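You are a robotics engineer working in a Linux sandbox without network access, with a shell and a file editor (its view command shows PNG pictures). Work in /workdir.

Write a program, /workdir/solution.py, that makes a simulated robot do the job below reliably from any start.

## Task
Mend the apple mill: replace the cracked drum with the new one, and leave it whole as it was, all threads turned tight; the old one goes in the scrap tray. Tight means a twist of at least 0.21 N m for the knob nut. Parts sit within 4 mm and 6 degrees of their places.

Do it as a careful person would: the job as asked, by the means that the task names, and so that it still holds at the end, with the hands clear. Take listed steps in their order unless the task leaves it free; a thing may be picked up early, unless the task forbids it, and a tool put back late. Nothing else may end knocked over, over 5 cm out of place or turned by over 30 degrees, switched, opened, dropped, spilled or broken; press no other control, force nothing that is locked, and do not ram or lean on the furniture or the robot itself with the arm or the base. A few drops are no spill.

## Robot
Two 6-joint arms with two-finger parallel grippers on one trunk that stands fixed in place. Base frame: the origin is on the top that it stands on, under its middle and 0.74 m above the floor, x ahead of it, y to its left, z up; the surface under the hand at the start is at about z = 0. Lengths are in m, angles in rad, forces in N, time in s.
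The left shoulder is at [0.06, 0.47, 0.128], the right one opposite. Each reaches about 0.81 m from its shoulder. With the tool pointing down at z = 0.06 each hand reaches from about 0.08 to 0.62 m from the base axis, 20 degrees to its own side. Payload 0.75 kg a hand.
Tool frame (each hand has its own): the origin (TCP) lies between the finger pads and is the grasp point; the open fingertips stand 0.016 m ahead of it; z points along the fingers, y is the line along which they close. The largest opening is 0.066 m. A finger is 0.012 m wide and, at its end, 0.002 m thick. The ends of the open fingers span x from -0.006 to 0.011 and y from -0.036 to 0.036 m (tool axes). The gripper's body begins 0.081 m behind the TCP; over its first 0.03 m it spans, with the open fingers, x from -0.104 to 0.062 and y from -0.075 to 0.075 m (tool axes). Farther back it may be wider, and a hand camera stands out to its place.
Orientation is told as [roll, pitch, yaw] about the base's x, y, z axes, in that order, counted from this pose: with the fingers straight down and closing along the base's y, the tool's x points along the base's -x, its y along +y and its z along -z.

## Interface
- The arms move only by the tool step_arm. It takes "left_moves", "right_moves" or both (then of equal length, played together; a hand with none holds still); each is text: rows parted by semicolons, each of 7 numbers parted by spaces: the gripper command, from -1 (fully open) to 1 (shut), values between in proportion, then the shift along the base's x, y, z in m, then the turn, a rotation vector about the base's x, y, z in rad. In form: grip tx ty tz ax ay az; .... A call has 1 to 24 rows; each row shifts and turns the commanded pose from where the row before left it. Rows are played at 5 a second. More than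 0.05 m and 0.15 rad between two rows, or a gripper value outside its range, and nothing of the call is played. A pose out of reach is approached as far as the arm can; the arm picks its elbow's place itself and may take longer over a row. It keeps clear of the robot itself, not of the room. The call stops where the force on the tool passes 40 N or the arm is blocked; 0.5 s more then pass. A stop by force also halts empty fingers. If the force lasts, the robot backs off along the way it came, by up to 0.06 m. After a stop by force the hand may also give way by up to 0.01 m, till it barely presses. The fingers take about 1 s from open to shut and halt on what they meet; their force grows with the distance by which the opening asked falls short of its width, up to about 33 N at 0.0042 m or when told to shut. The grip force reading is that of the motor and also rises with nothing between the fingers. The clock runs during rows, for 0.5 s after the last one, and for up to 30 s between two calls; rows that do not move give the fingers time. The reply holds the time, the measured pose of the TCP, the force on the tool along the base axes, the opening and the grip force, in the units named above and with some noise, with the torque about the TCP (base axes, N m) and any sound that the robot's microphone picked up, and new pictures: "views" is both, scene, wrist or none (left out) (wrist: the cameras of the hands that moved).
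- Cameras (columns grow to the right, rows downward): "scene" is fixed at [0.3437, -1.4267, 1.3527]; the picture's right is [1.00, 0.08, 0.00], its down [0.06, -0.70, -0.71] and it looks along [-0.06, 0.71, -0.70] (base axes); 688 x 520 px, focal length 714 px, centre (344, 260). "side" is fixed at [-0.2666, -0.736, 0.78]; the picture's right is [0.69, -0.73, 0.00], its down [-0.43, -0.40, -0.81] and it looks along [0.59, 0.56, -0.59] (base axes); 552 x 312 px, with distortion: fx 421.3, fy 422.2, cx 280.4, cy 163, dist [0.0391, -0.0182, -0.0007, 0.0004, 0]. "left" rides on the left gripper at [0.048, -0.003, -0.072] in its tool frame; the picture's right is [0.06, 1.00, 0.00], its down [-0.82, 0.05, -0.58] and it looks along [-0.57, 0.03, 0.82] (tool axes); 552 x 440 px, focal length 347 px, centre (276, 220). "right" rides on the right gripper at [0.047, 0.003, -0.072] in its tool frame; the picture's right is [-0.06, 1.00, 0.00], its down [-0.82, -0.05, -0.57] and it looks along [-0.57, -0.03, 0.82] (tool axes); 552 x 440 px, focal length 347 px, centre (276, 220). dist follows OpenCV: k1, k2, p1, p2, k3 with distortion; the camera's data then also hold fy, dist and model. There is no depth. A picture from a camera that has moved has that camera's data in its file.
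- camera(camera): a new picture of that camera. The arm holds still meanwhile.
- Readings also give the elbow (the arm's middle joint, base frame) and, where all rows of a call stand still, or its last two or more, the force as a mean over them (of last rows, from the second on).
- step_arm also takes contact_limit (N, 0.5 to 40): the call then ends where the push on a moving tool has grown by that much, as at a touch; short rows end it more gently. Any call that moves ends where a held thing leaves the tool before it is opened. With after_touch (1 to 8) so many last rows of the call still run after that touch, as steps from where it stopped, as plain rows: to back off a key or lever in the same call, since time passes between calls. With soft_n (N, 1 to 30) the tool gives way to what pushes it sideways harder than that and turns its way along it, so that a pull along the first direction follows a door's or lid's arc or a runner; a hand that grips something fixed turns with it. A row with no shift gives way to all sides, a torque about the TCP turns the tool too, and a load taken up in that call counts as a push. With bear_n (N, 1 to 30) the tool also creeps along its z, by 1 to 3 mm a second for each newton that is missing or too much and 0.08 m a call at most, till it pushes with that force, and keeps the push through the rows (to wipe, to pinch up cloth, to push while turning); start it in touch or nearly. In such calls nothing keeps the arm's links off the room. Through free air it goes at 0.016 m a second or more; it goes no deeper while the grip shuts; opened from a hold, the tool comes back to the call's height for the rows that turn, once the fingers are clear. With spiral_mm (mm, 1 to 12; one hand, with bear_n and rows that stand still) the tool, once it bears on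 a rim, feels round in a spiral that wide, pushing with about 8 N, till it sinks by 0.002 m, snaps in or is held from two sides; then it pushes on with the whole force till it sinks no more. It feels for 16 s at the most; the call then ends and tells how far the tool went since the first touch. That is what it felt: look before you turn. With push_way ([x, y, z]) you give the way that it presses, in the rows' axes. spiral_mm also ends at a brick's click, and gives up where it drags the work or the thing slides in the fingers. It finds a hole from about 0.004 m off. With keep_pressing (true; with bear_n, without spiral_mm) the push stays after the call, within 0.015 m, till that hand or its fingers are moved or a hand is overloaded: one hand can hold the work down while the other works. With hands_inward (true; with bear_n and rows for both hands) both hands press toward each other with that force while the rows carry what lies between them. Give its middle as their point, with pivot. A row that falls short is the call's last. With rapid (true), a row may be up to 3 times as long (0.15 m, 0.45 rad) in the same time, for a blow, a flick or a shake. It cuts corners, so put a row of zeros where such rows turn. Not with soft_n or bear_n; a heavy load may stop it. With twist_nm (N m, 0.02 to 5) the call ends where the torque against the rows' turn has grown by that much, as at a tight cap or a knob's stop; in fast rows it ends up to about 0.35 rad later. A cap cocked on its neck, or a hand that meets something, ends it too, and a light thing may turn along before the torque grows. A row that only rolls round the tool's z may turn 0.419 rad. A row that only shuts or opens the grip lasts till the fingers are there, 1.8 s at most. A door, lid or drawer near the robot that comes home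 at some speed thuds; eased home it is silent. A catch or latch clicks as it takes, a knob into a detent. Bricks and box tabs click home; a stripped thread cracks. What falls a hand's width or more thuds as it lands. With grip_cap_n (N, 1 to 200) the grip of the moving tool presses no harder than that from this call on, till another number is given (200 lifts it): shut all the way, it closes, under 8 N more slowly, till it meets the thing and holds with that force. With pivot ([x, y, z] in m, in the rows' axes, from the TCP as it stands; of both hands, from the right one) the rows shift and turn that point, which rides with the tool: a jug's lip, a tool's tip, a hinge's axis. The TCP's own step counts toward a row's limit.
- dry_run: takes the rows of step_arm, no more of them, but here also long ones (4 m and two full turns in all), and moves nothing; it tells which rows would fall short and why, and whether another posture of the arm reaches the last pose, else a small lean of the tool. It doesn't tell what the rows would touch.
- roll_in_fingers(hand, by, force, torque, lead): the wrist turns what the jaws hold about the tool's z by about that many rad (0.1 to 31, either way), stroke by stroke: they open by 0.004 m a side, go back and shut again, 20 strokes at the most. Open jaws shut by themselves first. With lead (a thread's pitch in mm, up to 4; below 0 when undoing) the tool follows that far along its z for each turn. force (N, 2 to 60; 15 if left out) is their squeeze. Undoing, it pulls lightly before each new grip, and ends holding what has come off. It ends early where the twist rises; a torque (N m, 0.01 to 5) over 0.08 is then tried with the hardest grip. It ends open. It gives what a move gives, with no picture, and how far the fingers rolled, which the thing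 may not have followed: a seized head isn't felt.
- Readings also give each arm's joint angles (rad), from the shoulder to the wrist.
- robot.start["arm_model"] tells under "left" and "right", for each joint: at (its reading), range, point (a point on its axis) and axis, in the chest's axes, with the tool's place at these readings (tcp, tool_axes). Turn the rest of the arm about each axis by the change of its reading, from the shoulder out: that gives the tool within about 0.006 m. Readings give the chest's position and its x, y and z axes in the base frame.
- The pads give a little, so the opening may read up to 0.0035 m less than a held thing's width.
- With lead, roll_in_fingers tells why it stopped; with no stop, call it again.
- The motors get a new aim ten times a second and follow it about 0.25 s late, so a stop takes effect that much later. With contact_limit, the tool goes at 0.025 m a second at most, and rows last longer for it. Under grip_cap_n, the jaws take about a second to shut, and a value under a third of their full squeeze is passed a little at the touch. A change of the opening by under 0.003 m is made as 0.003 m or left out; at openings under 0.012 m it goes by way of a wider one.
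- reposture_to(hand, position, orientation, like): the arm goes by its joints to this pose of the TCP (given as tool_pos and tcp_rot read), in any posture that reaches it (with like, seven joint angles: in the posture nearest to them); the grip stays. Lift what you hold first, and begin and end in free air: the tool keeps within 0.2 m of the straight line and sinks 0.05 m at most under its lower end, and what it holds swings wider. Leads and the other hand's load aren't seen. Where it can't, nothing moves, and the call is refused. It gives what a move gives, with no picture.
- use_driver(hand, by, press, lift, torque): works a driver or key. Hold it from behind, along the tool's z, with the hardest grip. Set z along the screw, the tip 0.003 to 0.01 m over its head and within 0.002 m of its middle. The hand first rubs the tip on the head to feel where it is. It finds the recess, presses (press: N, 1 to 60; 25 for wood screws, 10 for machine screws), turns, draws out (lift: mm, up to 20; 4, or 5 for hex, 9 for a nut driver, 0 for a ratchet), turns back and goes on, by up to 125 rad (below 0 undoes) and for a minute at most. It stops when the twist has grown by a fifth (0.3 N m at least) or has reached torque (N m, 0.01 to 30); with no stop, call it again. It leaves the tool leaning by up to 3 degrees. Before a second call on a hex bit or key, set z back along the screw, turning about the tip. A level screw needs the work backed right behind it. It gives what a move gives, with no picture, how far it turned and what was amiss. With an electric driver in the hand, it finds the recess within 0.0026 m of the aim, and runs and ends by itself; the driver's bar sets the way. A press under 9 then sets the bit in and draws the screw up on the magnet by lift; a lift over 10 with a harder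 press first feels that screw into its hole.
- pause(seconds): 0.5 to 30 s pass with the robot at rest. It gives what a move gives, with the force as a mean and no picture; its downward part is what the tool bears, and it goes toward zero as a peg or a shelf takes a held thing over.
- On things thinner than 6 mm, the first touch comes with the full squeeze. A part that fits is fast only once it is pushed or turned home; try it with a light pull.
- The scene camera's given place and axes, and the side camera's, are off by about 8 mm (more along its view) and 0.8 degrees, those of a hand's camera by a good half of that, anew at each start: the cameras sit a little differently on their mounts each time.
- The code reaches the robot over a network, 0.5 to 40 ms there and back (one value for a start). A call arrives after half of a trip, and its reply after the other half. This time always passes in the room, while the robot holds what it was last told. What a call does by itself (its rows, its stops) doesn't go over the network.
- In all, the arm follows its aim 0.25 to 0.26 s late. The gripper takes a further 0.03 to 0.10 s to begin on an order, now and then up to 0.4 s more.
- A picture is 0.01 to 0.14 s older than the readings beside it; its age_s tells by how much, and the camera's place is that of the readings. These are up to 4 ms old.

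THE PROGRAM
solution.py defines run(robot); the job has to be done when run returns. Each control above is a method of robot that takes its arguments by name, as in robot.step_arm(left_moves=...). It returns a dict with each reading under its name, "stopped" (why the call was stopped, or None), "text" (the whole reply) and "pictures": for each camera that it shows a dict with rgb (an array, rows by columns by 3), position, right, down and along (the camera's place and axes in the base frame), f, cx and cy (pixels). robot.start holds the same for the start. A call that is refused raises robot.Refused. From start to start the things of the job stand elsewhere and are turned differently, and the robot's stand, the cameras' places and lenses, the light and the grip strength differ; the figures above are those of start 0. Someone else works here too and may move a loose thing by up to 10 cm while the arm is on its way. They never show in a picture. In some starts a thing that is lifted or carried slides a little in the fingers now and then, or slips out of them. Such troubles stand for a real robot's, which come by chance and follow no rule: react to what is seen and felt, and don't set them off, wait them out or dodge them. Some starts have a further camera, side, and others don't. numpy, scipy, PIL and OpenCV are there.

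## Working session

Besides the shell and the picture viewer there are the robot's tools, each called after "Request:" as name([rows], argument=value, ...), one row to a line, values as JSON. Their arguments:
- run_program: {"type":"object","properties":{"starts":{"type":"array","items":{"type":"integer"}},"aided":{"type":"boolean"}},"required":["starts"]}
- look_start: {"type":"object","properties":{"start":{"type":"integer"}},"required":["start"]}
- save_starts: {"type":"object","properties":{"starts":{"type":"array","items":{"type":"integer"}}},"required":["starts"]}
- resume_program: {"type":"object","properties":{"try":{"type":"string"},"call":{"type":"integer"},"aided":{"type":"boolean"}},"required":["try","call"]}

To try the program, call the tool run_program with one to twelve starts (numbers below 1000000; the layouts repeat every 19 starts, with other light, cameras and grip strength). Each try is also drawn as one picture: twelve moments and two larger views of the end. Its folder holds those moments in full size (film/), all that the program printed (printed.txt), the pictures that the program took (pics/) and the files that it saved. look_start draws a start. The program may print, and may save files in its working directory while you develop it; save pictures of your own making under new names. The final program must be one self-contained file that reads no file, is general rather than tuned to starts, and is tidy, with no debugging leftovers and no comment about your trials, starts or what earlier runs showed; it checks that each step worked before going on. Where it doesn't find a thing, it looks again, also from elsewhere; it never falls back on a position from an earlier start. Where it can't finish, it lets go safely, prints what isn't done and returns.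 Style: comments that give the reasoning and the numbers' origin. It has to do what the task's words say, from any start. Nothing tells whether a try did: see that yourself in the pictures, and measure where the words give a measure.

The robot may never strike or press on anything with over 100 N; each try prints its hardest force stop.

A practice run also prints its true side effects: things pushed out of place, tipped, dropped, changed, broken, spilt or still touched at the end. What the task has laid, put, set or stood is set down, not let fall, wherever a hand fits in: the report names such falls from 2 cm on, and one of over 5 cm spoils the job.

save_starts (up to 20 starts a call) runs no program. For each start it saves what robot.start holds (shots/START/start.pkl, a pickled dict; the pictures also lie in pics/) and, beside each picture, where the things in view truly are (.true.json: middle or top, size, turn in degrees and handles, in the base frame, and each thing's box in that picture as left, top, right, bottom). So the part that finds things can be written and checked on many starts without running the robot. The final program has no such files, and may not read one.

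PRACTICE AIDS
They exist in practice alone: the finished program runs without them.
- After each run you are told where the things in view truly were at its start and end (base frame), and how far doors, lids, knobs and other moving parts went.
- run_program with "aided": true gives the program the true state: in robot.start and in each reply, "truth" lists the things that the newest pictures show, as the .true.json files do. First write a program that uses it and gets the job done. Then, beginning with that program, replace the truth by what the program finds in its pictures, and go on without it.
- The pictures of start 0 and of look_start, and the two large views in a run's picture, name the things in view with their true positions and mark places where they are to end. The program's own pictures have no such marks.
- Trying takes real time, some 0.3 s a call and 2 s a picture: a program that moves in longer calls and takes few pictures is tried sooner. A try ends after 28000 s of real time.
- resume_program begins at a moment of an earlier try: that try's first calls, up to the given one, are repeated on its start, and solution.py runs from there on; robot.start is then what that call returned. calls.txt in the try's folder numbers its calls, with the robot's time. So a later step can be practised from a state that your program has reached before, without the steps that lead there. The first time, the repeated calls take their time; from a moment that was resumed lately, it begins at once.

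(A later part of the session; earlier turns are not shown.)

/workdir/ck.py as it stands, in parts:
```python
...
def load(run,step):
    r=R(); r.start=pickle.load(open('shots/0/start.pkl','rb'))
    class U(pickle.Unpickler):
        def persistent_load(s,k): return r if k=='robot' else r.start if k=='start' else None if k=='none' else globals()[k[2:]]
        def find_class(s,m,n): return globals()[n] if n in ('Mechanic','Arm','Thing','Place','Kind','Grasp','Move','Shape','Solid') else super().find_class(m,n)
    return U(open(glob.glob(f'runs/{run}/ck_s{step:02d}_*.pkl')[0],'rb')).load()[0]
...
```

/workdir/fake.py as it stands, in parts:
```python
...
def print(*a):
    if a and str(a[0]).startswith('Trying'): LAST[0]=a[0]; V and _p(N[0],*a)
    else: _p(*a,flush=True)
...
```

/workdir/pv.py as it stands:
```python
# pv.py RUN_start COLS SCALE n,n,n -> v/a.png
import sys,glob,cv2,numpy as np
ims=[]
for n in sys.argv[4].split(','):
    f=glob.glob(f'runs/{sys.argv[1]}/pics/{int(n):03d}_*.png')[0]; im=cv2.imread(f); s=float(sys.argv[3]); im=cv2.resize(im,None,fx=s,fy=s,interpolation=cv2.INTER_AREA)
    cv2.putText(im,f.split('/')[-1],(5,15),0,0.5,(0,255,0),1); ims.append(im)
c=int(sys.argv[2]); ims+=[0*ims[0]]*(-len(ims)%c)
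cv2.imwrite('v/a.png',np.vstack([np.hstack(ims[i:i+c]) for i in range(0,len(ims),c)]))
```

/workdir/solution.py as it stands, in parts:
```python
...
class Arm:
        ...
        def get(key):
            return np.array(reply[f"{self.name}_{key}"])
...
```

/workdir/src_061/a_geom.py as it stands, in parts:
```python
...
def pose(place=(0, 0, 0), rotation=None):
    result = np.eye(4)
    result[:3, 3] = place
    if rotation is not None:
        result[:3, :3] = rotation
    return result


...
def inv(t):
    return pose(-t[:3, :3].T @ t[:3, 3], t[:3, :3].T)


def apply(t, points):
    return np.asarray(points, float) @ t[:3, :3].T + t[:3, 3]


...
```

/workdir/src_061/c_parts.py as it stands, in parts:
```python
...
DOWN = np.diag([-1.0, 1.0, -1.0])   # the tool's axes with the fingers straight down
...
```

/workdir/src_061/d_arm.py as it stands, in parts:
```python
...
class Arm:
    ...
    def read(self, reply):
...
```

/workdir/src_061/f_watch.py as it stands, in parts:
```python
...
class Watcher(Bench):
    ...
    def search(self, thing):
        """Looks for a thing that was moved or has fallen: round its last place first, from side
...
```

View /workdir/v/a1.png

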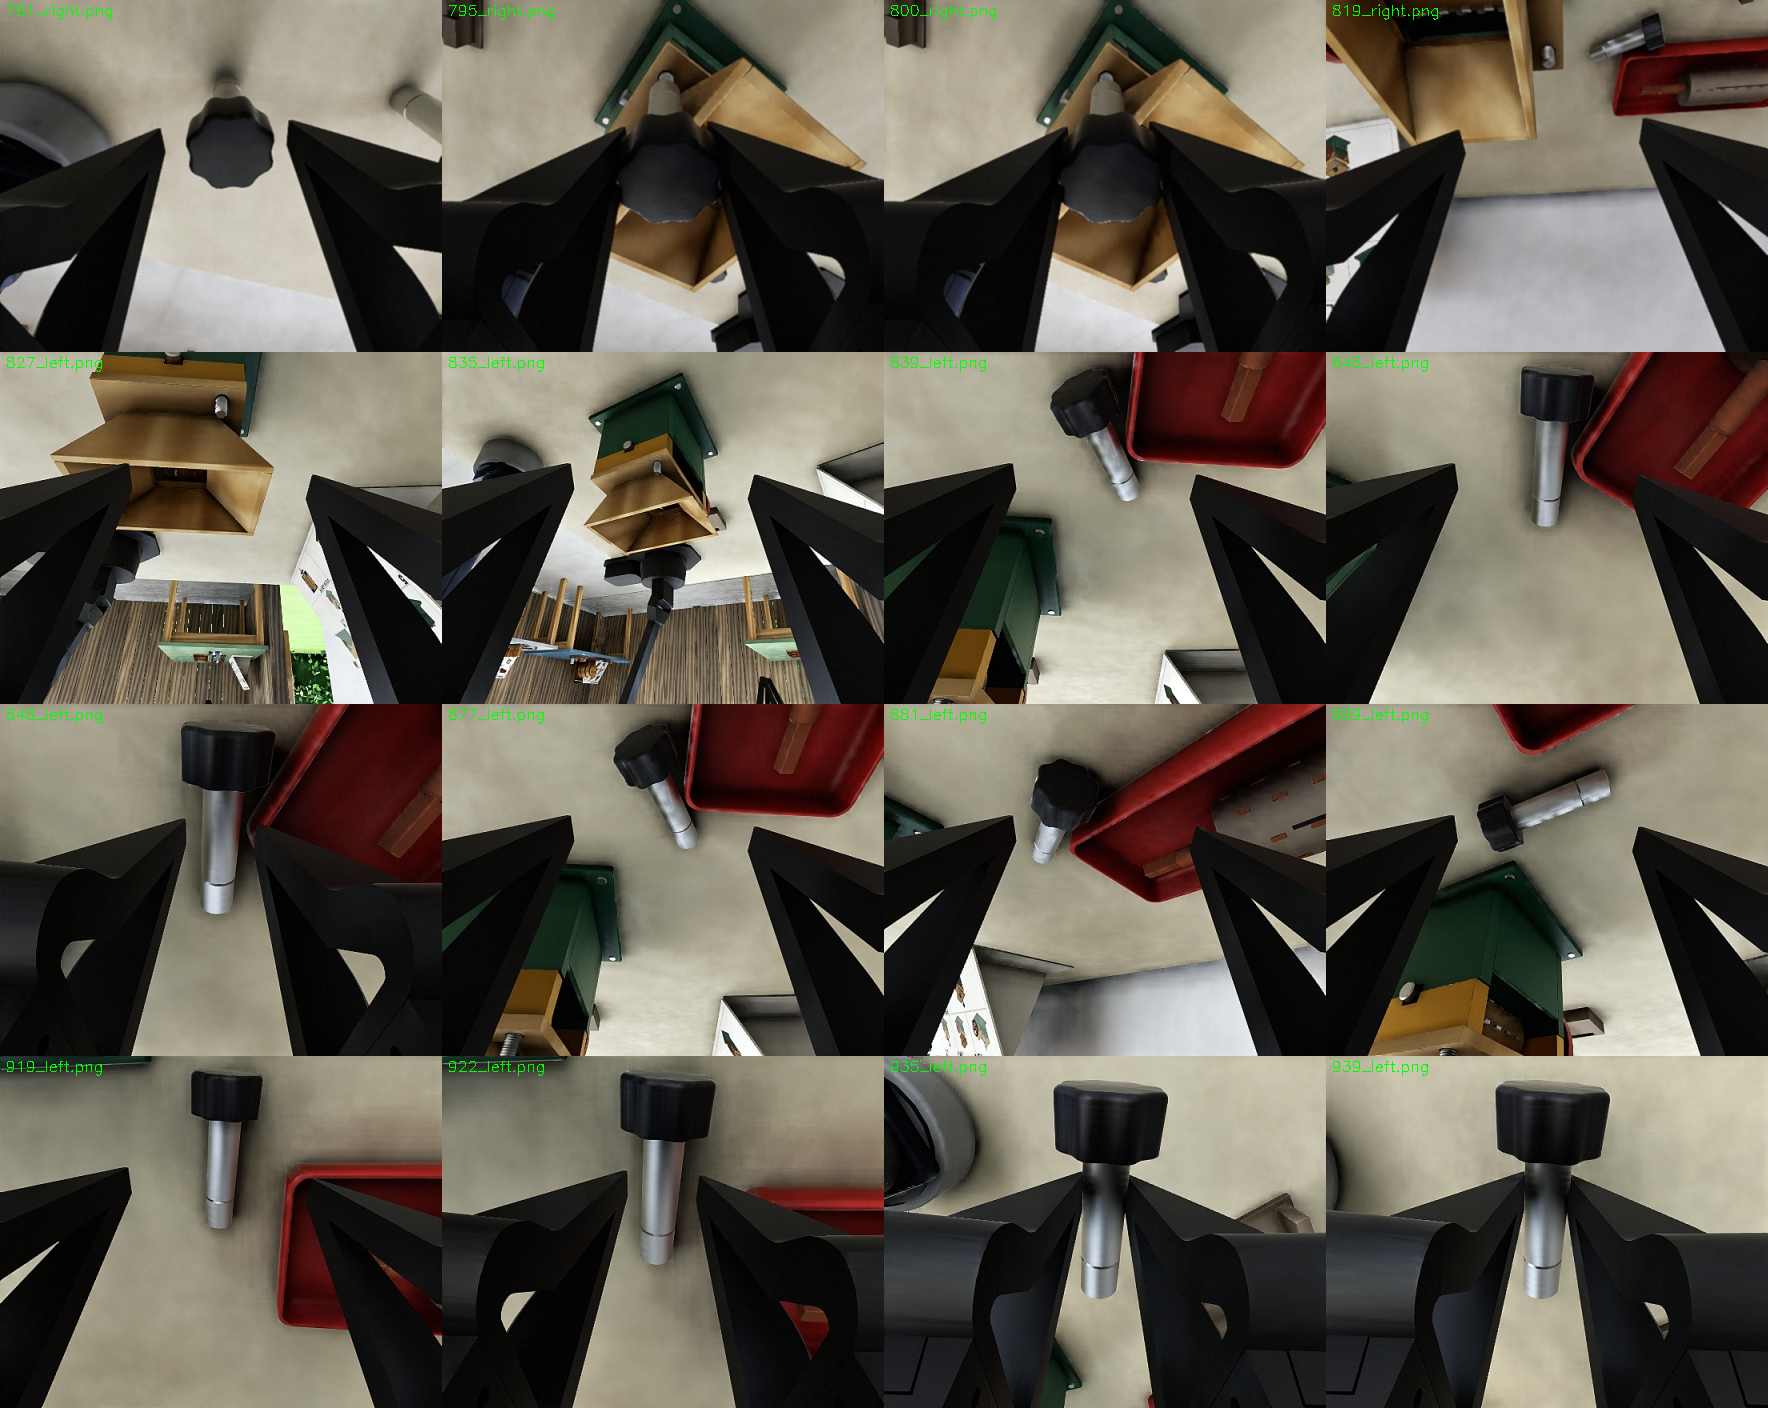

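View /workdir/v/a2.png

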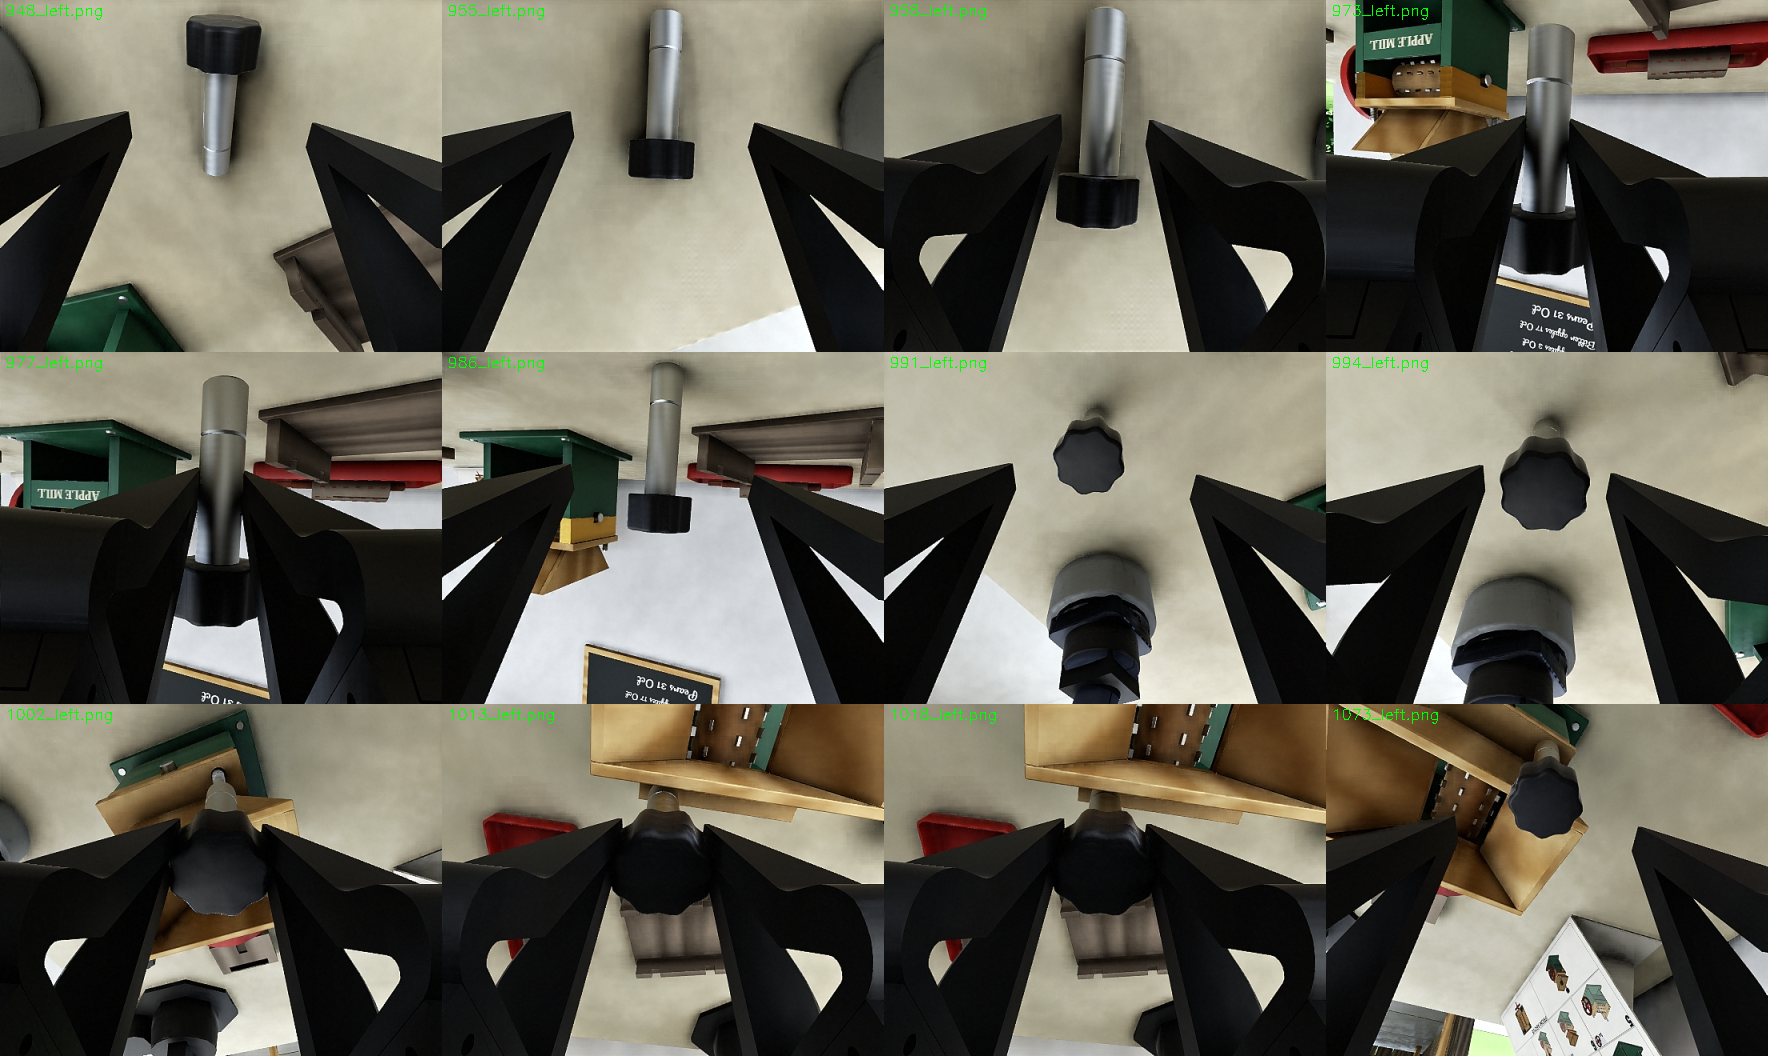

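```bash
cd /workdir; python3 - <<'EOF'
import json,glob
for n in (781,789,795,800,819):
    c=json.load(open(glob.glob(f'runs/061_start94/pics/{n}_*.json')[0])); print(n,{k:v for k,v in c.items() if k not in('right','down','along')})
EOF
sed -n 735,790p runs/061_start94/calls.txt | tr '\n' ';'; python3 pv.py 061_start94 2 1.6 789,795,800,1002
```

```text
781 {'position': [0.1265, -0.0847, 0.1643], 'f': 346.8, 'cx': 276.0, 'cy': 220.0, 'age_s': 0.05}
789 {'position': [0.3299, 0.0109, 0.3083], 'f': 346.8, 'cx': 276.0, 'cy': 220.0, 'age_s': 0.031}
795 {'position': [0.3241, 0.0262, 0.2938], 'f': 346.8, 'cx': 276.0, 'cy': 220.0, 'age_s': 0.022}
800 {'position': [0.3258, 0.0248, 0.2946], 'f': 346.8, 'cx': 276.0, 'cy': 220.0, 'age_s': 0.026}
819 {'position': [0.1704, -0.0032, 0.2971], 'f': 346.8, 'cx': 276.0, 'cy': 220.0, 'age_s': 0.05}
735 1312.4 s step_arm;736 1313.9 s step_arm;737 1315.4 s step_arm;738 1316.8 s step_arm;739 1317.5 s step_arm;740 1319.3 s step_arm;741 1320.9 s step_arm;742 1322.4 s step_arm;743 1323.7 s step_arm;744 1324.4 s step_arm;745 1328.1 s step_arm;746 1329.7 s step_arm;747 1333.2 s step_arm;748 1334.1 s step_arm;749 1334.9 s step_arm;750 1335.6 s step_arm;751 1336.5 s step_arm;752 1340.1 s step_arm;753 1342.0 s step_arm;754 1344.9 s step_arm;755 1346.2 s step_arm;756 1348.6 s step_arm;757 1349.8 s step_arm;758 1355.4 s step_arm;759 1358.3 s step_arm;760 1359.6 s step_arm;761 1360.3 s reposture_to;762 1361.1 s step_arm;763 1364.7 s step_arm;764 1370.0 s step_arm;765 1370.7 s step_arm;766 1371.4 s reposture_to;767 1376.5 s step_arm;768 1378.8 s step_arm;769 1379.5 s reposture_to;770 1380.2 s step_arm;771 1383.7 s step_arm;772 1386.0 s step_arm;773 1386.7 s reposture_to;774 1387.4 s step_arm;775 1390.8 s step_arm;776 1392.5 s step_arm;777 1393.2 s reposture_to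;778 1394.0 s step_arm;779 1400.4 s step_arm;780 1404.1 s step_arm;781 1404.8 s reposture_to;782 1405.5 s step_arm;783 1415.8 s step_arm;784 1418.0 s step_arm;785 1419.7 s step_arm;786 1420.4 s reposture_to;787 1421.1 s step_arm;788 1422.8 s step_arm;789 1424.3 s step_arm;790 1425.1 s step_arm;
```

View /workdir/v/a.png

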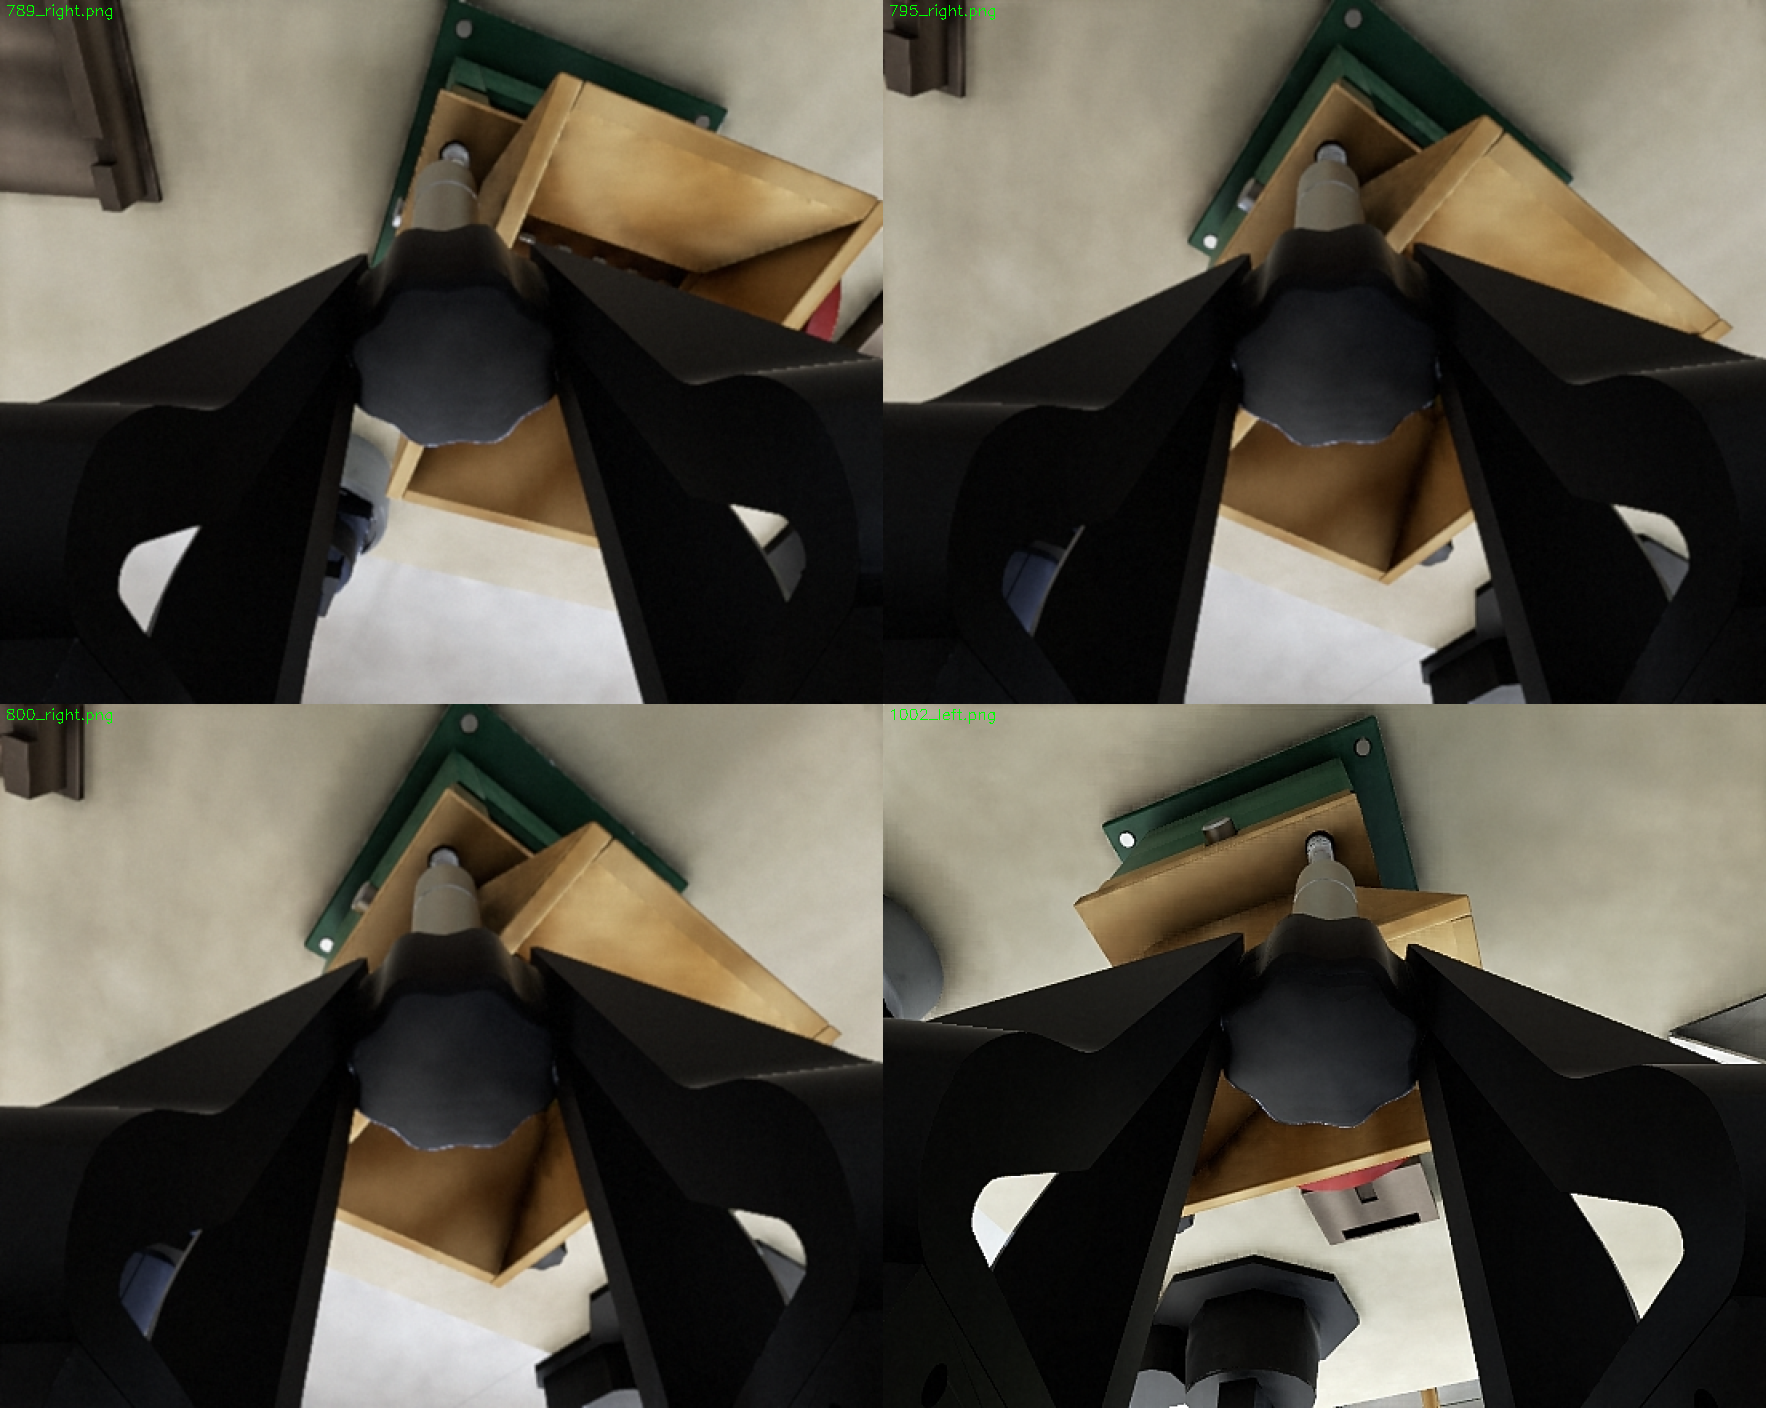

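```bash
cd /workdir && cat > exp25.py <<'EOF'
import numpy as np
def show(tag,r):
    nuts=[(t.get('centre'),t.get('tilt')) for t in r.get('truth') or [] if t['name']=='knob nut']
    print(tag,'t',r['t'],r['right_tool_pos'],r['right_tcp_rot'],'F',r['right_ft_force'],'open',r['right_opening'],'q',r['right_joint angles'],nuts)
def run(robot):
    show('start',robot.start)
    show('look',robot.step_arm(right_moves='1 0 0 0 0 0 0',views='both'))
    for k in range(8):
        show('up%d'%(2*k+2),robot.step_arm(right_moves='1 0 0 0.002 0 0 0',views='wrist' if k%2 else 'none'))
EOF
cp exp25.py solution.py
```

```text
(no output)
```

Request:
resume_program(try="061_start94", call=748, aided=true)

```text
start 94: the program ran to its end; ended at 1341 s after 9 calls; force stops 0; side effects: mill nut is still touched; picture: runs/062_start94/film.png
truly, at the start (base frame, m): new drum middle [0.156, 0.221, 0.029], turned 31.0 degrees; spacer ring middle [0.255, -0.133, 0.089], turned 90.0 degrees; handwheel middle [0.255, -0.164, 0.09], turned 90.0 degrees; bearing cap middle [0.255, -0.002, 0.104], turned -90.0 degrees; bearing cap middle [0.255, -0.118, 0.104], turned -90.0 degrees; wooden hopper middle [0.255, -0.06, 0.146], turned -90.0 degrees; knob nut middle [0.291, -0.002, 0.166], turned -90.0 degrees; knob nut middle [0.219, -0.118, 0.166], turned -90.0 degrees; cracked drum middle [0.255, -0.077, 0.09], turned -90.0 degrees; scrap tray inside top [0.43, 0.2, 0.004], turned -90.0 degrees; drum stand middle [0.238, 0.224, 0.018], turned -75.0 degrees; scrap tray middle [0.43, 0.2, 0.013], turned -90.0 degrees; slotted block middle [0.23, -0.322, 0.009], turned -90.0 degrees
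truly, at the end (base frame, m): new drum middle [0.254, -0.075, 0.09], turned -90.0 degrees; handwheel middle [0.255, -0.161, 0.089], turned 0.0 degrees; bearing cap middle [0.255, -0.002, 0.104], turned -90.0 degrees; bearing cap middle [0.255, -0.117, 0.104], turned -90.0 degrees; wooden hopper middle [0.255, -0.059, 0.146], turned -90.0 degrees; knob nut middle [0.295, -0.002, 0.201], turned 17.0 degrees; knob nut middle [0.115, -0.207, 0.04], turned -45.0 degrees; cracked drum middle [0.43, 0.199, 0.027], turned -90.0 degrees; scrap tray inside top [0.43, 0.2, 0.004], turned -90.0 degrees; drum stand middle [0.238, 0.224, 0.018], turned -75.0 degrees; scrap tray middle [0.43, 0.2, 0.013], turned -90.0 degrees; slotted block middle [0.23, -0.322, 0.009], turned -90.0 degrees
start t 1334.1 [0.2935, -0.0028, 0.2105] [-0.007, 0.049, -1.629] F [-5.2, -9.4, -5.2] open 0.0284 q [1.098, 0.62, 0.0, 0.709, 0.028, 1.77, 2.731] [([0.296, -0.003, 0.18], 1), ([0.115, -0.207, 0.04], 0)]
look t 1334.8 [0.2935, -0.0028, 0.2106] [-0.007, 0.049, -1.629] F [-4.4, -9.0, -6.0] open 0.0284 q [1.098, 0.62, 0.0, 0.709, 0.026, 1.772, 2.731] [([0.296, -0.003, 0.18], 1), ([0.115, -0.207, 0.04], 0)]
up2 t 1335.6 [0.2938, -0.0026, 0.217] [-0.003, 0.056, -1.628] F [-5.5, -12.5, -5.8] open 0.0284 q [1.098, 0.621, 0.0, 0.682, 0.026, 1.787, 2.731] [([0.296, -0.002, 0.187], 1), ([0.115, -0.207, 0.04], 0)]
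up4 t 1336.3 [0.2935, -0.0029, 0.2188] [-0.003, 0.056, -1.627] F [-7.0, -12.4, -6.1] open 0.0284 q [1.098, 0.625, 0.0, 0.67, 0.026, 1.796, 2.73] [([0.296, -0.003, 0.189], 1), ([0.115, -0.207, 0.04], 0)]
up6 t 1337.0 [0.2938, -0.0023, 0.2205] [-0.003, 0.054, -1.627] F [-7.0, -13.0, -6.7] open 0.0284 q [1.098, 0.634, 0.0, 0.649, 0.026, 1.81, 2.73] [([0.296, -0.002, 0.19], 1), ([0.115, -0.207, 0.04], 0)]
up8 t 1337.7 [0.294, -0.0023, 0.2231] [-0.004, 0.056, -1.627] F [-7.5, -12.8, -6.8] open 0.0284 q [1.098, 0.641, 0.0, 0.628, 0.026, 1.824, 2.73] [([0.296, -0.002, 0.193], 1), ([0.115, -0.207, 0.04], 0)]
up10 t 1338.5 [0.2938, -0.0024, 0.2246] [-0.004, 0.056, -1.627] F [-6.3, -12.6, -6.6] open 0.0284 q [1.098, 0.641, 0.0, 0.623, 0.026, 1.829, 2.73] [([0.296, -0.002, 0.194], 1), ([0.115, -0.207, 0.04], 0)]
up12 t 1339.3 [0.2935, -0.0028, 0.2269] [-0.003, 0.054, -1.625] F [-6.5, -13.2, -6.7] open 0.0284 q [1.098, 0.644, 0.0, 0.609, 0.026, 1.84, 2.73] [([0.295, -0.002, 0.197], 1), ([0.115, -0.207, 0.04], 0)]
up14 t 1340.0 [0.2933, -0.0027, 0.2294] [-0.004, 0.056, -1.625] F [-5.9, -13.0, -7.3] open 0.0284 q [1.098, 0.649, 0.0, 0.59, 0.026, 1.852, 2.73] [([0.295, -0.002, 0.199], 1), ([0.115, -0.207, 0.04], 0)]
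up16 t 1340.8 [0.2935, -0.0024, 0.2313] [-0.004, 0.056, -1.625] F [-5.0, -11.1, -5.7] open 0.0284 q [1.098, 0.658, 0.0, 0.567, 0.026, 1.868, 2.731] [([0.295, -0.002, 0.201], 1), ([0.115, -0.207, 0.04], 0)]
```

```bash
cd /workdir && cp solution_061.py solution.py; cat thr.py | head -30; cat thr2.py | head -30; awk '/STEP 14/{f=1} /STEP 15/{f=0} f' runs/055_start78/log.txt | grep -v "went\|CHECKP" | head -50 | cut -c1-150
```

```text
import glob,re,numpy as np
rows=[]
for d in sorted(glob.glob('runs/03[6-9]_*')+glob.glob('runs/0[4-9]*_*')):
    try: L=open(d+'/log.txt').read().split('\n')
    except: continue
    for i,l in enumerate(L):
        if 'roll 5.500' in l and 'push miss' in L[i-1] and 'push miss' in L[i+1]:
            z=float(re.search(r' z ([\d.]+)',l)[1]); m=re.search(r'miss \[(.*?)\] F \[(.*?)\]',L[i+1]); nxt=' '.join(L[i+2:i+4])
            m0=re.search(r'miss \[(.*?)\] F \[(.*?)\]',L[i-1])
            rows.append((z-198,float(m0[1].split()[2]),6+float(m[1].split()[2]),float(m[2].split()[2]),'off' if 'roll -5.5' in nxt else 'thud' if 'thud' in nxt else 'held',d[5:],l.split()[0]))
a=np.array([r[:4] for r in rows if r[4]=='held']); print(len(a),'held: rise z, push miss, lift, Fz\n',np.percentile(a,[0,5,50,95,100],axis=0).round(1))
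for r in rows:
    if r[4]!='held' or r[0]>9: print(np.round(r[:4],1),*r[4:])
import glob,re,numpy as np
rows=[]
for d in sorted(glob.glob('runs/03[6-9]_*')+glob.glob('runs/0[4-9]*_*')):
    try: L=open(d+'/log.txt').read().split('\n')
    except: continue
    for i,l in enumerate(L):
        if 'roll -5.500' in l and 'closed' in L[i-1] and 'push miss' in L[i+1]:
            m=re.search(r'miss \[(.*?)\] F \[(.*?)\]',L[i+1]); lift=6+float(m[1].split()[2]); rows.append((lift,float(m[2].split()[2]),d[5:],l.split()[0],L[i+2][:60]))
a=np.array([r[0] for r in rows]); print(np.histogram(a,[-2,0,.3,.6,1,1.5,2,2.5,3,3.5,4,5,6,9]))
for r in rows:
    if .6<r[0]<3.6: print(np.round(r[:2],1),*r[2:])
732 STEP 14 knob nut t 1342.9 rss 336
732  choose knob nut -> mill right from [-173.7 -42.9 72.3 -179.9 0.2 22.6] e0.0 to [36.0 58.0 198.0 180.0 0.0 22.5] e2.2 0.5s
736   see knob nut ok 0.76/82 0.77  d [-0.5 -2.2 0.8 -0.1 0.1 0.4] err [0.8 0.9 1.6] y-45.0 t0 
739   see knob nut ok 0.74/98 0.73  d [-0.3 -0.3 -0.7 -0.1 -0.1 -0.7] err [0.4 0.7 0.9] y-45.0 t0 
745   closed 29.4 F 32
746   push miss [0.7 -0.9 -2.3 -0.1 -0.2 0.0] F [0.2 -0.2 -5.8]
746  choose knob nut -> mill right from [-173.5 -45.6 89.0 179.9 0.4 22.1] e0.0 to [36.2 58.1 197.8 180.0 0.0 22.5] e2.2 0.5s
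751   mill r ok 0.76/313 jump [-0.7 0.1 0.3 -0.1 -0.1 0.1]
751   held knob nut ok 0.61/68 0.63  d [-0.2 0.6 0.2 -0.7 0.4 -0.2] err [-0.2 0.2 -0.5] y-44.0 t2 
752   roll -0.298 tq 0.04 lag -0.004 z 239.8 open 29.4 [-1.8 -4.2 -4.4]
758   mill r ok 0.75/342 jump [-0.2 0.4 0.6 -0.0 -0.1 0.0]
758   held knob nut ok 0.62/69 0.65  d [0.1 -0.1 0.2 -0.0 0.2 -0.6] err [-0.4 0.7 0.0] y-27.0 t1 
765   mill r ok 0.74/342 jump [-0.0 -0.2 0.1 -0.0 -0.0 0.0]
765   held knob nut ok 0.62/69 0.63  d [0.0 0.1 -0.1 -0.0 0.0 0.1] err [-0.7 0.1 0.3] y-28.0 t1 
769   mill r ok 0.77/349 jump [-0.0 0.1 0.1 0.0 0.0 -0.0]
769   held knob nut ok 0.61/74 0.61  d [-0.1 -0.0 -0.1 0.0 -0.2 0.4] err [-0.2 0.3 0.7] y-28.0 t1 
770   push miss [0.6 -0.2 8.8 1.6 -0.7 0.1] F [7.0 13.2 5.1]
771   push miss [0.8 0.9 8.5 1.5 -0.8 0.1] F [2.8 7.1 10.0]
772   roll 5.500 tq 0.03 lag 0.010 z 212.0 open 29.4 [-1.1 -2.8 5.0]
773   push miss [0.7 0.7 -1.5 0.5 -0.3 -0.0] F [-6.4 -11.4 -7.1]
774   roll -5.500 tq -0.05 lag -0.008 z 219.1 open 29.4 [2.3 4.0 2.0]
777   mill r ok 0.75/342 jump [0.3 -0.1 -0.1 -0.0 -0.0 -0.0]
777   held knob nut ok 0.59/66 0.62  d [-0.2 -0.9 -0.1 0.7 -0.2 -0.2] err [-0.5 0.9 -0.3] y-28.0 t2 
782   mill r ok 0.76/351 jump [-0.2 0.1 -0.1 -0.1 -0.0 -0.0]
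782   held knob nut ok 0.59/62 0.60  d [-1.5 0.6 -0.0 -0.5 -1.3 -0.2] err [-0.3 1.2 0.1] y-28.0 t2 
787   mill r ok 0.76/320 jump [0.0 0.1 -0.1 0.0 0.1 0.1]
787   held knob nut ok 0.61/65 0.62  d [-0.0 0.0 -0.1 -0.1 -0.1 -0.4] err [-0.2 1.1 -0.0] y-28.0 t1 
788   push miss [-0.8 0.5 2.0 0.5 -0.1 0.1] F [8.5 18.7 8.0]
789   push miss [-0.0 0.8 2.0 1.0 -0.4 0.2] F [-5.6 -10.1 -2.7]
790   roll 5.500 tq 0.01 lag 0.012 z 203.9 open 29.4 [2.4 7.9 8.8]
791   push miss [0.1 0.2 -5.9 -0.6 0.3 -0.4] F [-8.1 -14.7 -10.3]
797   closed 29.7 F 15
798   roll 5.500 tq 0.08 lag 0.007 z 203.4 open 29.7 [0.0 -0.1 -0.1]
803   closed 29.7 F 15
804   roll 5.500 tq 0.04 lag 0.008 z 202.8 open 29.7 [3.1 5.8 0.8]
810   closed 29.7 F 15
811   roll 5.500 tq 0.03 lag 0.006 z 200.7 open 29.7 [10.3 16.5 4.2]
815   closed 29.7 F 15
816   roll 5.500 tq 0.06 lag 0.013 z 200.5 open 29.7 [2.2 2.5 0.5]
820   closed 29.7 F 15
821   roll 5.500 tq 0.08 lag 0.012 z 199.9 open 29.7 [4.4 8.5 0.1]
825   closed 29.7 F 16
826    !! step_arm stopped in row 23 (right hand): the torque grew by the amount asked; the commanded pose is now the measured one stopped in row 23 (
830   closed 31.5 F 31
831   roll 0.030 tq 0.22 lag 0.027 z 199.9 open 31.5 [1.7 2.5 0.7]
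832   roll 0.012 tq 0.30 lag 0.037 z 199.9 open 31.5 [-0.6 -1.0 0.6]
833   roll 0.012 tq 0.38 lag 0.046 z 199.9 open 31.5 [8.2 15.3 9.2]
834   roll 0.012 tq 0.45 lag 0.054 z 199.9 open 31.5 [8.7 14.2 8.6]
835   roll -0.030 tq 0.25 lag 0.021 z 199.9 open 31.5 [8.4 14.4 8.4]
839   mill r ok 0.80/104 jump [0.4 -0.2 -0.7 0.1 0.1 -0.1]
```

```bash
cd /workdir && python3 - <<'EOF'
import json,glob,numpy as np
from lib import *
R=np.array([[.06,-.8166,-.574],[.9982,.049,.0347],[0,-.5751,.8181]]); M=np.diag([1,-1,1]); Rr=M@R@np.diag([-1,1,1]); t=np.array([47,3,-72.])
for n in (789,795,800,819):
    c=json.load(open(glob.glob(f'runs/061_start94/pics/{n}_*.json')[0])); C=pose(np.array(c['position'])*1000,np.array([c['right'],c['down'],c['along']]).T)
    T=C@inv(pose(t,Rr)); print(n,T[:3,3].round(1),T[:3,2].round(3),T[:3,0].round(2), apply(T,(0,0,72)).round(1))
T=pose((293.5,-2.8,210.5),Rotation.from_euler('xyz',[-0.007,0.049,-1.629]).as_matrix()@DOWN); print('748',T[:3,3],T[:3,2].round(3),T[:3,0].round(2),apply(T,(0,0,72)).round(1))
EOF
grep -n "NUT_GRIP\|NUT_KIND\|STUD_TOP\|^STUDS" src/c_parts.py | head
```

```text
789 [286.5  -2.  235.1] [ 0.01  0.06 -1.  ] [0.91 0.42 0.03] [287.    2.2 163.2]
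795 [286.   -1.6 221.8] [-0.01  0.02 -1.  ] [0.75 0.66 0.  ] [285.1  -0.4 149.8]
800 [287.6  -2.8 222.6] [-0.02  0.02 -1.  ] [0.75 0.67 0.  ] [286.4  -1.3 150.6]
819 [242.7  -2.9 250.4] [ 0.41  0.02 -0.91] [-0.91 -0.04 -0.41] [272.   -1.2 184.7]
748 [293.5  -2.8 210.5] [-0.    0.05 -1.  ] [0.06 1.   0.05] [293.2   0.7 138.6]
9:STUDS = (np.array([36.0, 58.0, 0.0]), np.array([-36.0, -58.0, 0.0]))
10:STUD_TOP = 140.2
23:        for at, top, radius in ((stud, STUD_TOP, 4), (stud * (-1, 1, 1), 101.6, 2.6)):
188:NUT_GRIP = 72.0
189:NUT_KIND = Kind(NUT, downs=(-Z, np.array([0.917, 0.38, -0.12]), Z), twins=turns(Z, 45), spins=turns(Z, 11.25, 45), axis=Z,
190:                ways=grasps([above(NUT_GRIP * Z, heading) for heading in np.arange(22.5, 180, 45)], [0], (0, 0, 0), 30.5, 46)
```

```bash
cd /workdir && ls runs/062_start94/pics | head -12; python3 - <<'EOF'
import json,glob,numpy as np
from lib import *
def cam(f):
    c=json.load(open(f)); return pose(np.array(c['position'])*1000,np.array([c['right'],c['down'],c['along']]).T)
T0=pose((293.5,-2.8,210.6),Rotation.from_euler('xyz',[-0.007,0.049,-1.629]).as_matrix()@DOWN)
fs=sorted(glob.glob('runs/062_start94/pics/*right.json'),key=lambda f:int(f.split('/')[-1].split('_')[0])); 
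for f in fs: print(f,(inv(T0)@cam(f))[:3,3].round(1))
EOF
python3 thr.py | head -40
```

```text
806_right.json
806_right.png
806_scene.json
806_scene.png
808_right.json
808_right.png
810_right.json
810_right.png
812_right.json
812_right.png
814_right.json
814_right.png
runs/062_start94/pics/806_right.json [ 47.    2.1 -71.8]
runs/062_start94/pics/808_right.json [ 46.6   1.6 -80.6]
runs/062_start94/pics/810_right.json [ 47.4   2.1 -84.9]
runs/062_start94/pics/812_right.json [ 47.3   1.3 -88.4]
runs/062_start94/pics/814_right.json [ 47.9   1.3 -93. ]
107 held: rise z, push miss, lift, Fz
 [[  1.7  -0.8  -0.2 -27.5]
 [  4.    0.1  -0.1 -25. ]
 [  6.1   1.6   0.1 -12.7]
 [  9.    4.4   0.2  -9.1]
 [ 10.3   8.    0.2  -4.9]]
[  9.6   1.3   0.2 -19. ] held 036_start10 853
[ 6.3  6.   4.3 -4. ] off 036_start5 882
[  9.7   1.2   0.1 -18.5] held 038_start21 844
[ 7.3  7.5  4.  -4.8] off 038_start22 869
[ 10.3   1.9   0.1 -17.1] held 038_start23 1000
[ 9.5  1.9 -0.2 -9.8] held 038_start27 833
[14.2  9.4  5.8 -5.7] off 039_start34 871
[12.   7.1  2.9 -6.4] thud 039_start35 892
[13.3  9.1  6.  -4.4] off 043_start52 1138
[  9.6   1.2   0.  -11.5] held 043_start57 1200
[11.8  5.8  6.  -5.9] off 055_start72 686
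[11.2  5.7  6.3 -6.5] off 055_start72 700
[14.   8.5  4.5 -7.1] off 055_start78 772
[13.9  7.8  6.3 -3.8] off 055_start80 888
[13.7  8.   4.2 -3.5] off 055_start80 895
[12.7  7.7  5.4 -3.8] off 055_start84 809
[  9.4   3.    0.  -12.3] held 055_start85 926
```

```bash
cd /workdir && cat > thr3.py <<'EOF'
import glob,re,numpy as np
rows=[]
for d in sorted(glob.glob('runs/03[6-9]_*')+glob.glob('runs/0[4-9]*_*')):
    try: L=open(d+'/log.txt').read().split('\n')
    except: continue
    for i,l in enumerate(L[:-2]):
        if ('roll -5.500' in l and 'closed' in L[i-1] or 'roll 5.500' in l and 'push miss' in L[i-1]) and 'push miss' in L[i+1]:
            m=re.search(r'miss \[(.*?)\] F \[(.*?)\]',L[i+1]); F=np.array(m[2].split(),float); rows.append((6+float(m[1].split()[2]),F[2],np.linalg.norm(F)))
a=np.array(rows); np.set_printoptions(suppress=True)
for name,k in (('free',a[:,0]>1.5),('held',a[:,0]<=1.5)):
    print(name,k.sum(),'lift, Fz, |F| at 0,1,5,25,50,75,95,99,100 %\n',np.percentile(a[k],[0,1,5,25,50,75,95,99,100],axis=0).round(1).T)
h=a[(a[:,0]<=1.5)]; w=h[h[:,1]>-12]; print('held under 12 N',len(w),'|F|/|Fz|',np.percentile(w[:,2]/-w[:,1],[50,95,100]).round(2),'|F|',np.percentile(w[:,2],[50,95,100]).round(1))
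EOF
python3 thr3.py; for r in 86 95; do python3 - $r <<'EOF'
import sys,glob,json,numpy as np
r=sys.argv[1]; m={'86':(255,140),'95':(255,-60)}[r]; out=[]
for f in sorted(glob.glob(f'runs/061_start{r}/pics/*.json'),key=lambda f:int(f.split('/')[-1].split('_')[0])):
    n=int(f.split('/')[-1].split('_')[0]); c=json.load(open(f)); p=np.array(c['position'])*1000-[*m,0]
    if n>225: out.append('%d%s:%.0f,%.0f,%.0f'%(n,f.split('_')[-1][0],*p))
print(r,' '.join(out))
EOF
done
```

```text
free 140 lift, Fz, |F| at 0,1,5,25,50,75,95,99,100 %
 [[ 2.1  2.3  3.3  4.3  5.2  6.2  7.8  9.  10. ]
 [-8.5 -8.1 -7.5 -6.3 -5.1 -4.1 -3.1  0.2  1.2]
 [ 1.2  2.   3.9  5.5  8.1 15.5 17.8 18.5 18.6]]
held 852 lift, Fz, |F| at 0,1,5,25,50,75,95,99,100 %
 [[ -0.2  -0.2  -0.1   0.    0.1   0.1   0.2   0.3   0.5]
 [-27.8 -26.3 -24.9 -19.9 -12.1  -6.4  -3.7  -1.8   0.4]
 [  5.8   9.6  12.3  15.1  17.8  20.9  25.2  26.5  27.8]]
held under 12 N 417 |F|/|Fz| [ 2.64  4.98 14.07] |F| [16.2 20.3 25. ]
86 234l:120,4,264 238l:116,17,170 248l:116,18,196 253l:-107,37,250 257l:-88,34,221 268l:-180,-257,204 273l:-179,-262,113 282l:-177,-238,139 287l:54,-89,260 290l:58,-91,225 299l:-146,-96,284 304l:-149,-98,193 306l:-149,-95,176 314l:-150,-95,218 325r:-2,-169,205 328r:-1,-153,172 342r:51,-265,203 346r:47,-266,105 357r:39,-279,122 366l:70,60,238 369l:74,58,207 389l:128,176,385 392l:-41,172,386 397l:-70,62,322 400l:-18,-15,322 404l:-122,25,387 409l:-54,129,299 414l:15,32,235 420l:115,95,190 425l:156,-1,190 430l:-36,48,269 433l:-31,46,236 440l:241,-16,218 444l:242,-12,125 454l:239,-17,156 458l:-82,-66,238 461l:-81,-65,206 472l:85,98,217 477l:74,96,116 486l:65,96,141 490l:2,155,357 494l:17,38,218 497l:3,38,186 509l:166,321,154 518l:169,315,160 523l:-80,52,223 528l:-233,92,149 531l:-225,92,117 541l:17,-52,219 550l:31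,-51,219 556l:111,2,288 561l:242,-18,155 564l:240,-18,116 577l:-18,53,265 581l:-18,52,241 583l:-18,51,232 585l:-19,51,223 587l:-20,52,222 590l:-18,52,217 592l:-18,53,208 594l:-18,52,200 596l:-17,52,190 598l:-17,52,188 603l:-16,53,240 607l:86,94,149 610l:87,94,115 618l:-82,-65,262 623l:-81,-65,241 625l:-82,-66,230 627l:-81,-65,224 629l:-83,-64,223 632l:-84,-64,216 634l:-85,-63,206 636l:-84,-63,198 638l:-83,-64,190 640l:-83,-64,187 645l:-86,-63,240 654r:36,-275,123 657r:48,-264,90 667r:0,-210,158 674r:0,-186,156 680r:-0,-187,156 687r:0,-187,156 689r:1,-178,158 691r:-0,-169,157 693r:0,-161,157 695r:1,-152,157 697r:1,-149,158 699r:-0,-146,157 704r:3,-166,203 713l:-144,-111,218 717l:-144,-123,189 730l:33,-136,220 737l:37,-115,217 739l:39,-117,217 745l:40,-115,220 747l:34,-108,222 749l:35,-96,222 751l:37,-88,221 757l:30,-89,275 761l:-178,-235,131 764l:-179,-255,104 778l:-80,35,255 785l:-79,39,229 791l:-79,37,232 798l:-79,37,231 800l:-80,37,222 802l:-79,38,217 805l:-82,38,214 807l:-82,40,212 810l:-82,43,212 813l:-80,43,213 816l:-78,45,215 819l:-79,45,214 822l:-78,44,215 825l:-78,44,214 828l:-76,45,216 831l:-77,45,214 834l:-76,46,215 837l:-75,45,216 840l:-74,46,217 844l:-74,47,211 849l:-97,53,257 853l:-149,-6,397 858l:41,-32,297 861l:40,-38,258 874l:41,-42,285 881l:42,-43,261 887l:42,-42,262 894l:40,-42,265 896l:41,-43,251 898l:41,-44,244 900l:37,-40,246 903l:39,-40,238 908l:36,-39,292 913l:148,-128,196 916l:145,-127,166 928l:18,10,313 937l:50,10,294 991l:0,93,321 995l:120,3,192 998l:120,1,161 1009l:-87,-47,310 1012l:-38,-110,290 1066l:-59,-16,319 1070l:63,276,226
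95 239l:-133,164,217 243l:-138,150,120 254l:-131,142,143 258l:-181,193,153 261l:-177,169,115 274l:-259,239,165 278l:-259,241,70 287l:-298,260,65 296r:7,-38,324 299r:7,-37,290 359r:-129,-25,267 363r:-124,-38,174 373r:-123,-43,196 378r:42,44,291 381r:40,45,258 392r:-156,-133,243 395r:-159,-131,148 404r:-156,-132,174 410r:-61,-86,258 413r:-63,-86,222 422r:129,-113,287 425r:130,-112,191 427r:131,-111,174 436r:129,-112,220 441r:-3,-161,199 444r:-4,-149,167 457r:-145,52,194 460r:-147,51,101 470r:-144,32,122 474r:72,60,240 477r:73,60,208 487r:100,-300,220 490r:99,-297,122 500r:98,-298,150 504r:-79,-53,236 507r:-79,-51,204 517r:109,-322,216 521r:111,-318,121 531r:112,-318,148 538l:30,342,307 542l:-26,71,204 545l:-22,59,172 560l:168,332,143 569l:176,346,143 576r:73,42,152 580r:78,35,117 590r:12,44,218 599r:25,42,218 603r:-117,6,291 608r:103,-208,146 611r:102,-207,113 620r:-17,63,264 626r:-18,64,238 628r:-18,64,230 630r:-19,63,220 632r:-18,63,213 634r:-18,64,201 636r:-17,64,193 638r:-18,64,186 644r:-20,62,239 648r:110,-320,149 651r:110,-318,114 659r:-78,-53,261 666r:-79,-53,238 668r:-77,-53,231 670r:-79,-53,223 672r:-80,-54,222 675r:-80,-54,222 679r:-80,-54,222 682r:-81,-54,217 684r:-83,-54,206 686r:-82,-54,198 688r:-82,-54,190 690r:-82,-54,186 695r:-81,-57,238 700r:-137,38,120 703r:-137,49,88 712r:0,-206,150 716r:-0,-182,149 722r:2,-182,150 728r:-0,-182,150 730r:1,-172,148 732r:-1,-164,148 734r:-1,-155,149 736r:-3,-143,150 741r:-2,-161,198 744r:148,-90,226 747r:153,-86,186 760r:-68,-133,206 765r:-74,-112,200 767r:-73,-102,200 769r:-74,-94,201 771r:-74,-86,200 776r:-80,-85,251 781r:-156,-132,174 784r:-158,-130,141 794r:42,45,288 799r:41,45,266 801r:42,46,254 803r:43,47,247 805r:42,46,241 810r:42,45,290 818l:-176,250,197 821l:-188,251,163 829l:10,107,310 838l:36,11,295 843l:38,12,296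 849l:38,11,292 899l:9,106,319 909r:-127,-20,196 912r:-126,-22,162 920r:8,-37,313 929r:-0,-23,292 935r:0,-23,291 939r:0,-23,292 995r:-62,-95,320 1002l:62,270,228/workdir/thr3.py:12: RuntimeWarning: divide by zero encountered in divide
  h=a[(a[:,0]<=1.5)]; w=h[h[:,1]>-12]; print('held under 12 N',len(w),'|F|/|Fz|',np.percentile(w[:,2]/-w[:,1],[50,95,100]).round(2),'|F|',np.percentile(w[:,2],[50,95,100]).round(1))
```

```bash
cd /workdir && ls runs/061_start95/pics | grep png | awk -F_ '$1>=70 && $1<=245' | sort -n | tr '\n' ' '; python3 pv.py 061_start86 4 0.7 369,389,392,404,420,425,433,440,798,807,825,844 && cp v/a.png v/a1.png
```

```text
073_right.png 078_right.png 081_right.png 155_right.png 166_left.png 170_left.png 173_left.png 178_left.png 188_right.png 196_left.png 199_left.png 205_left.png 213_right.png 222_left.png 225_left.png 239_left.png 243_left.png 
```

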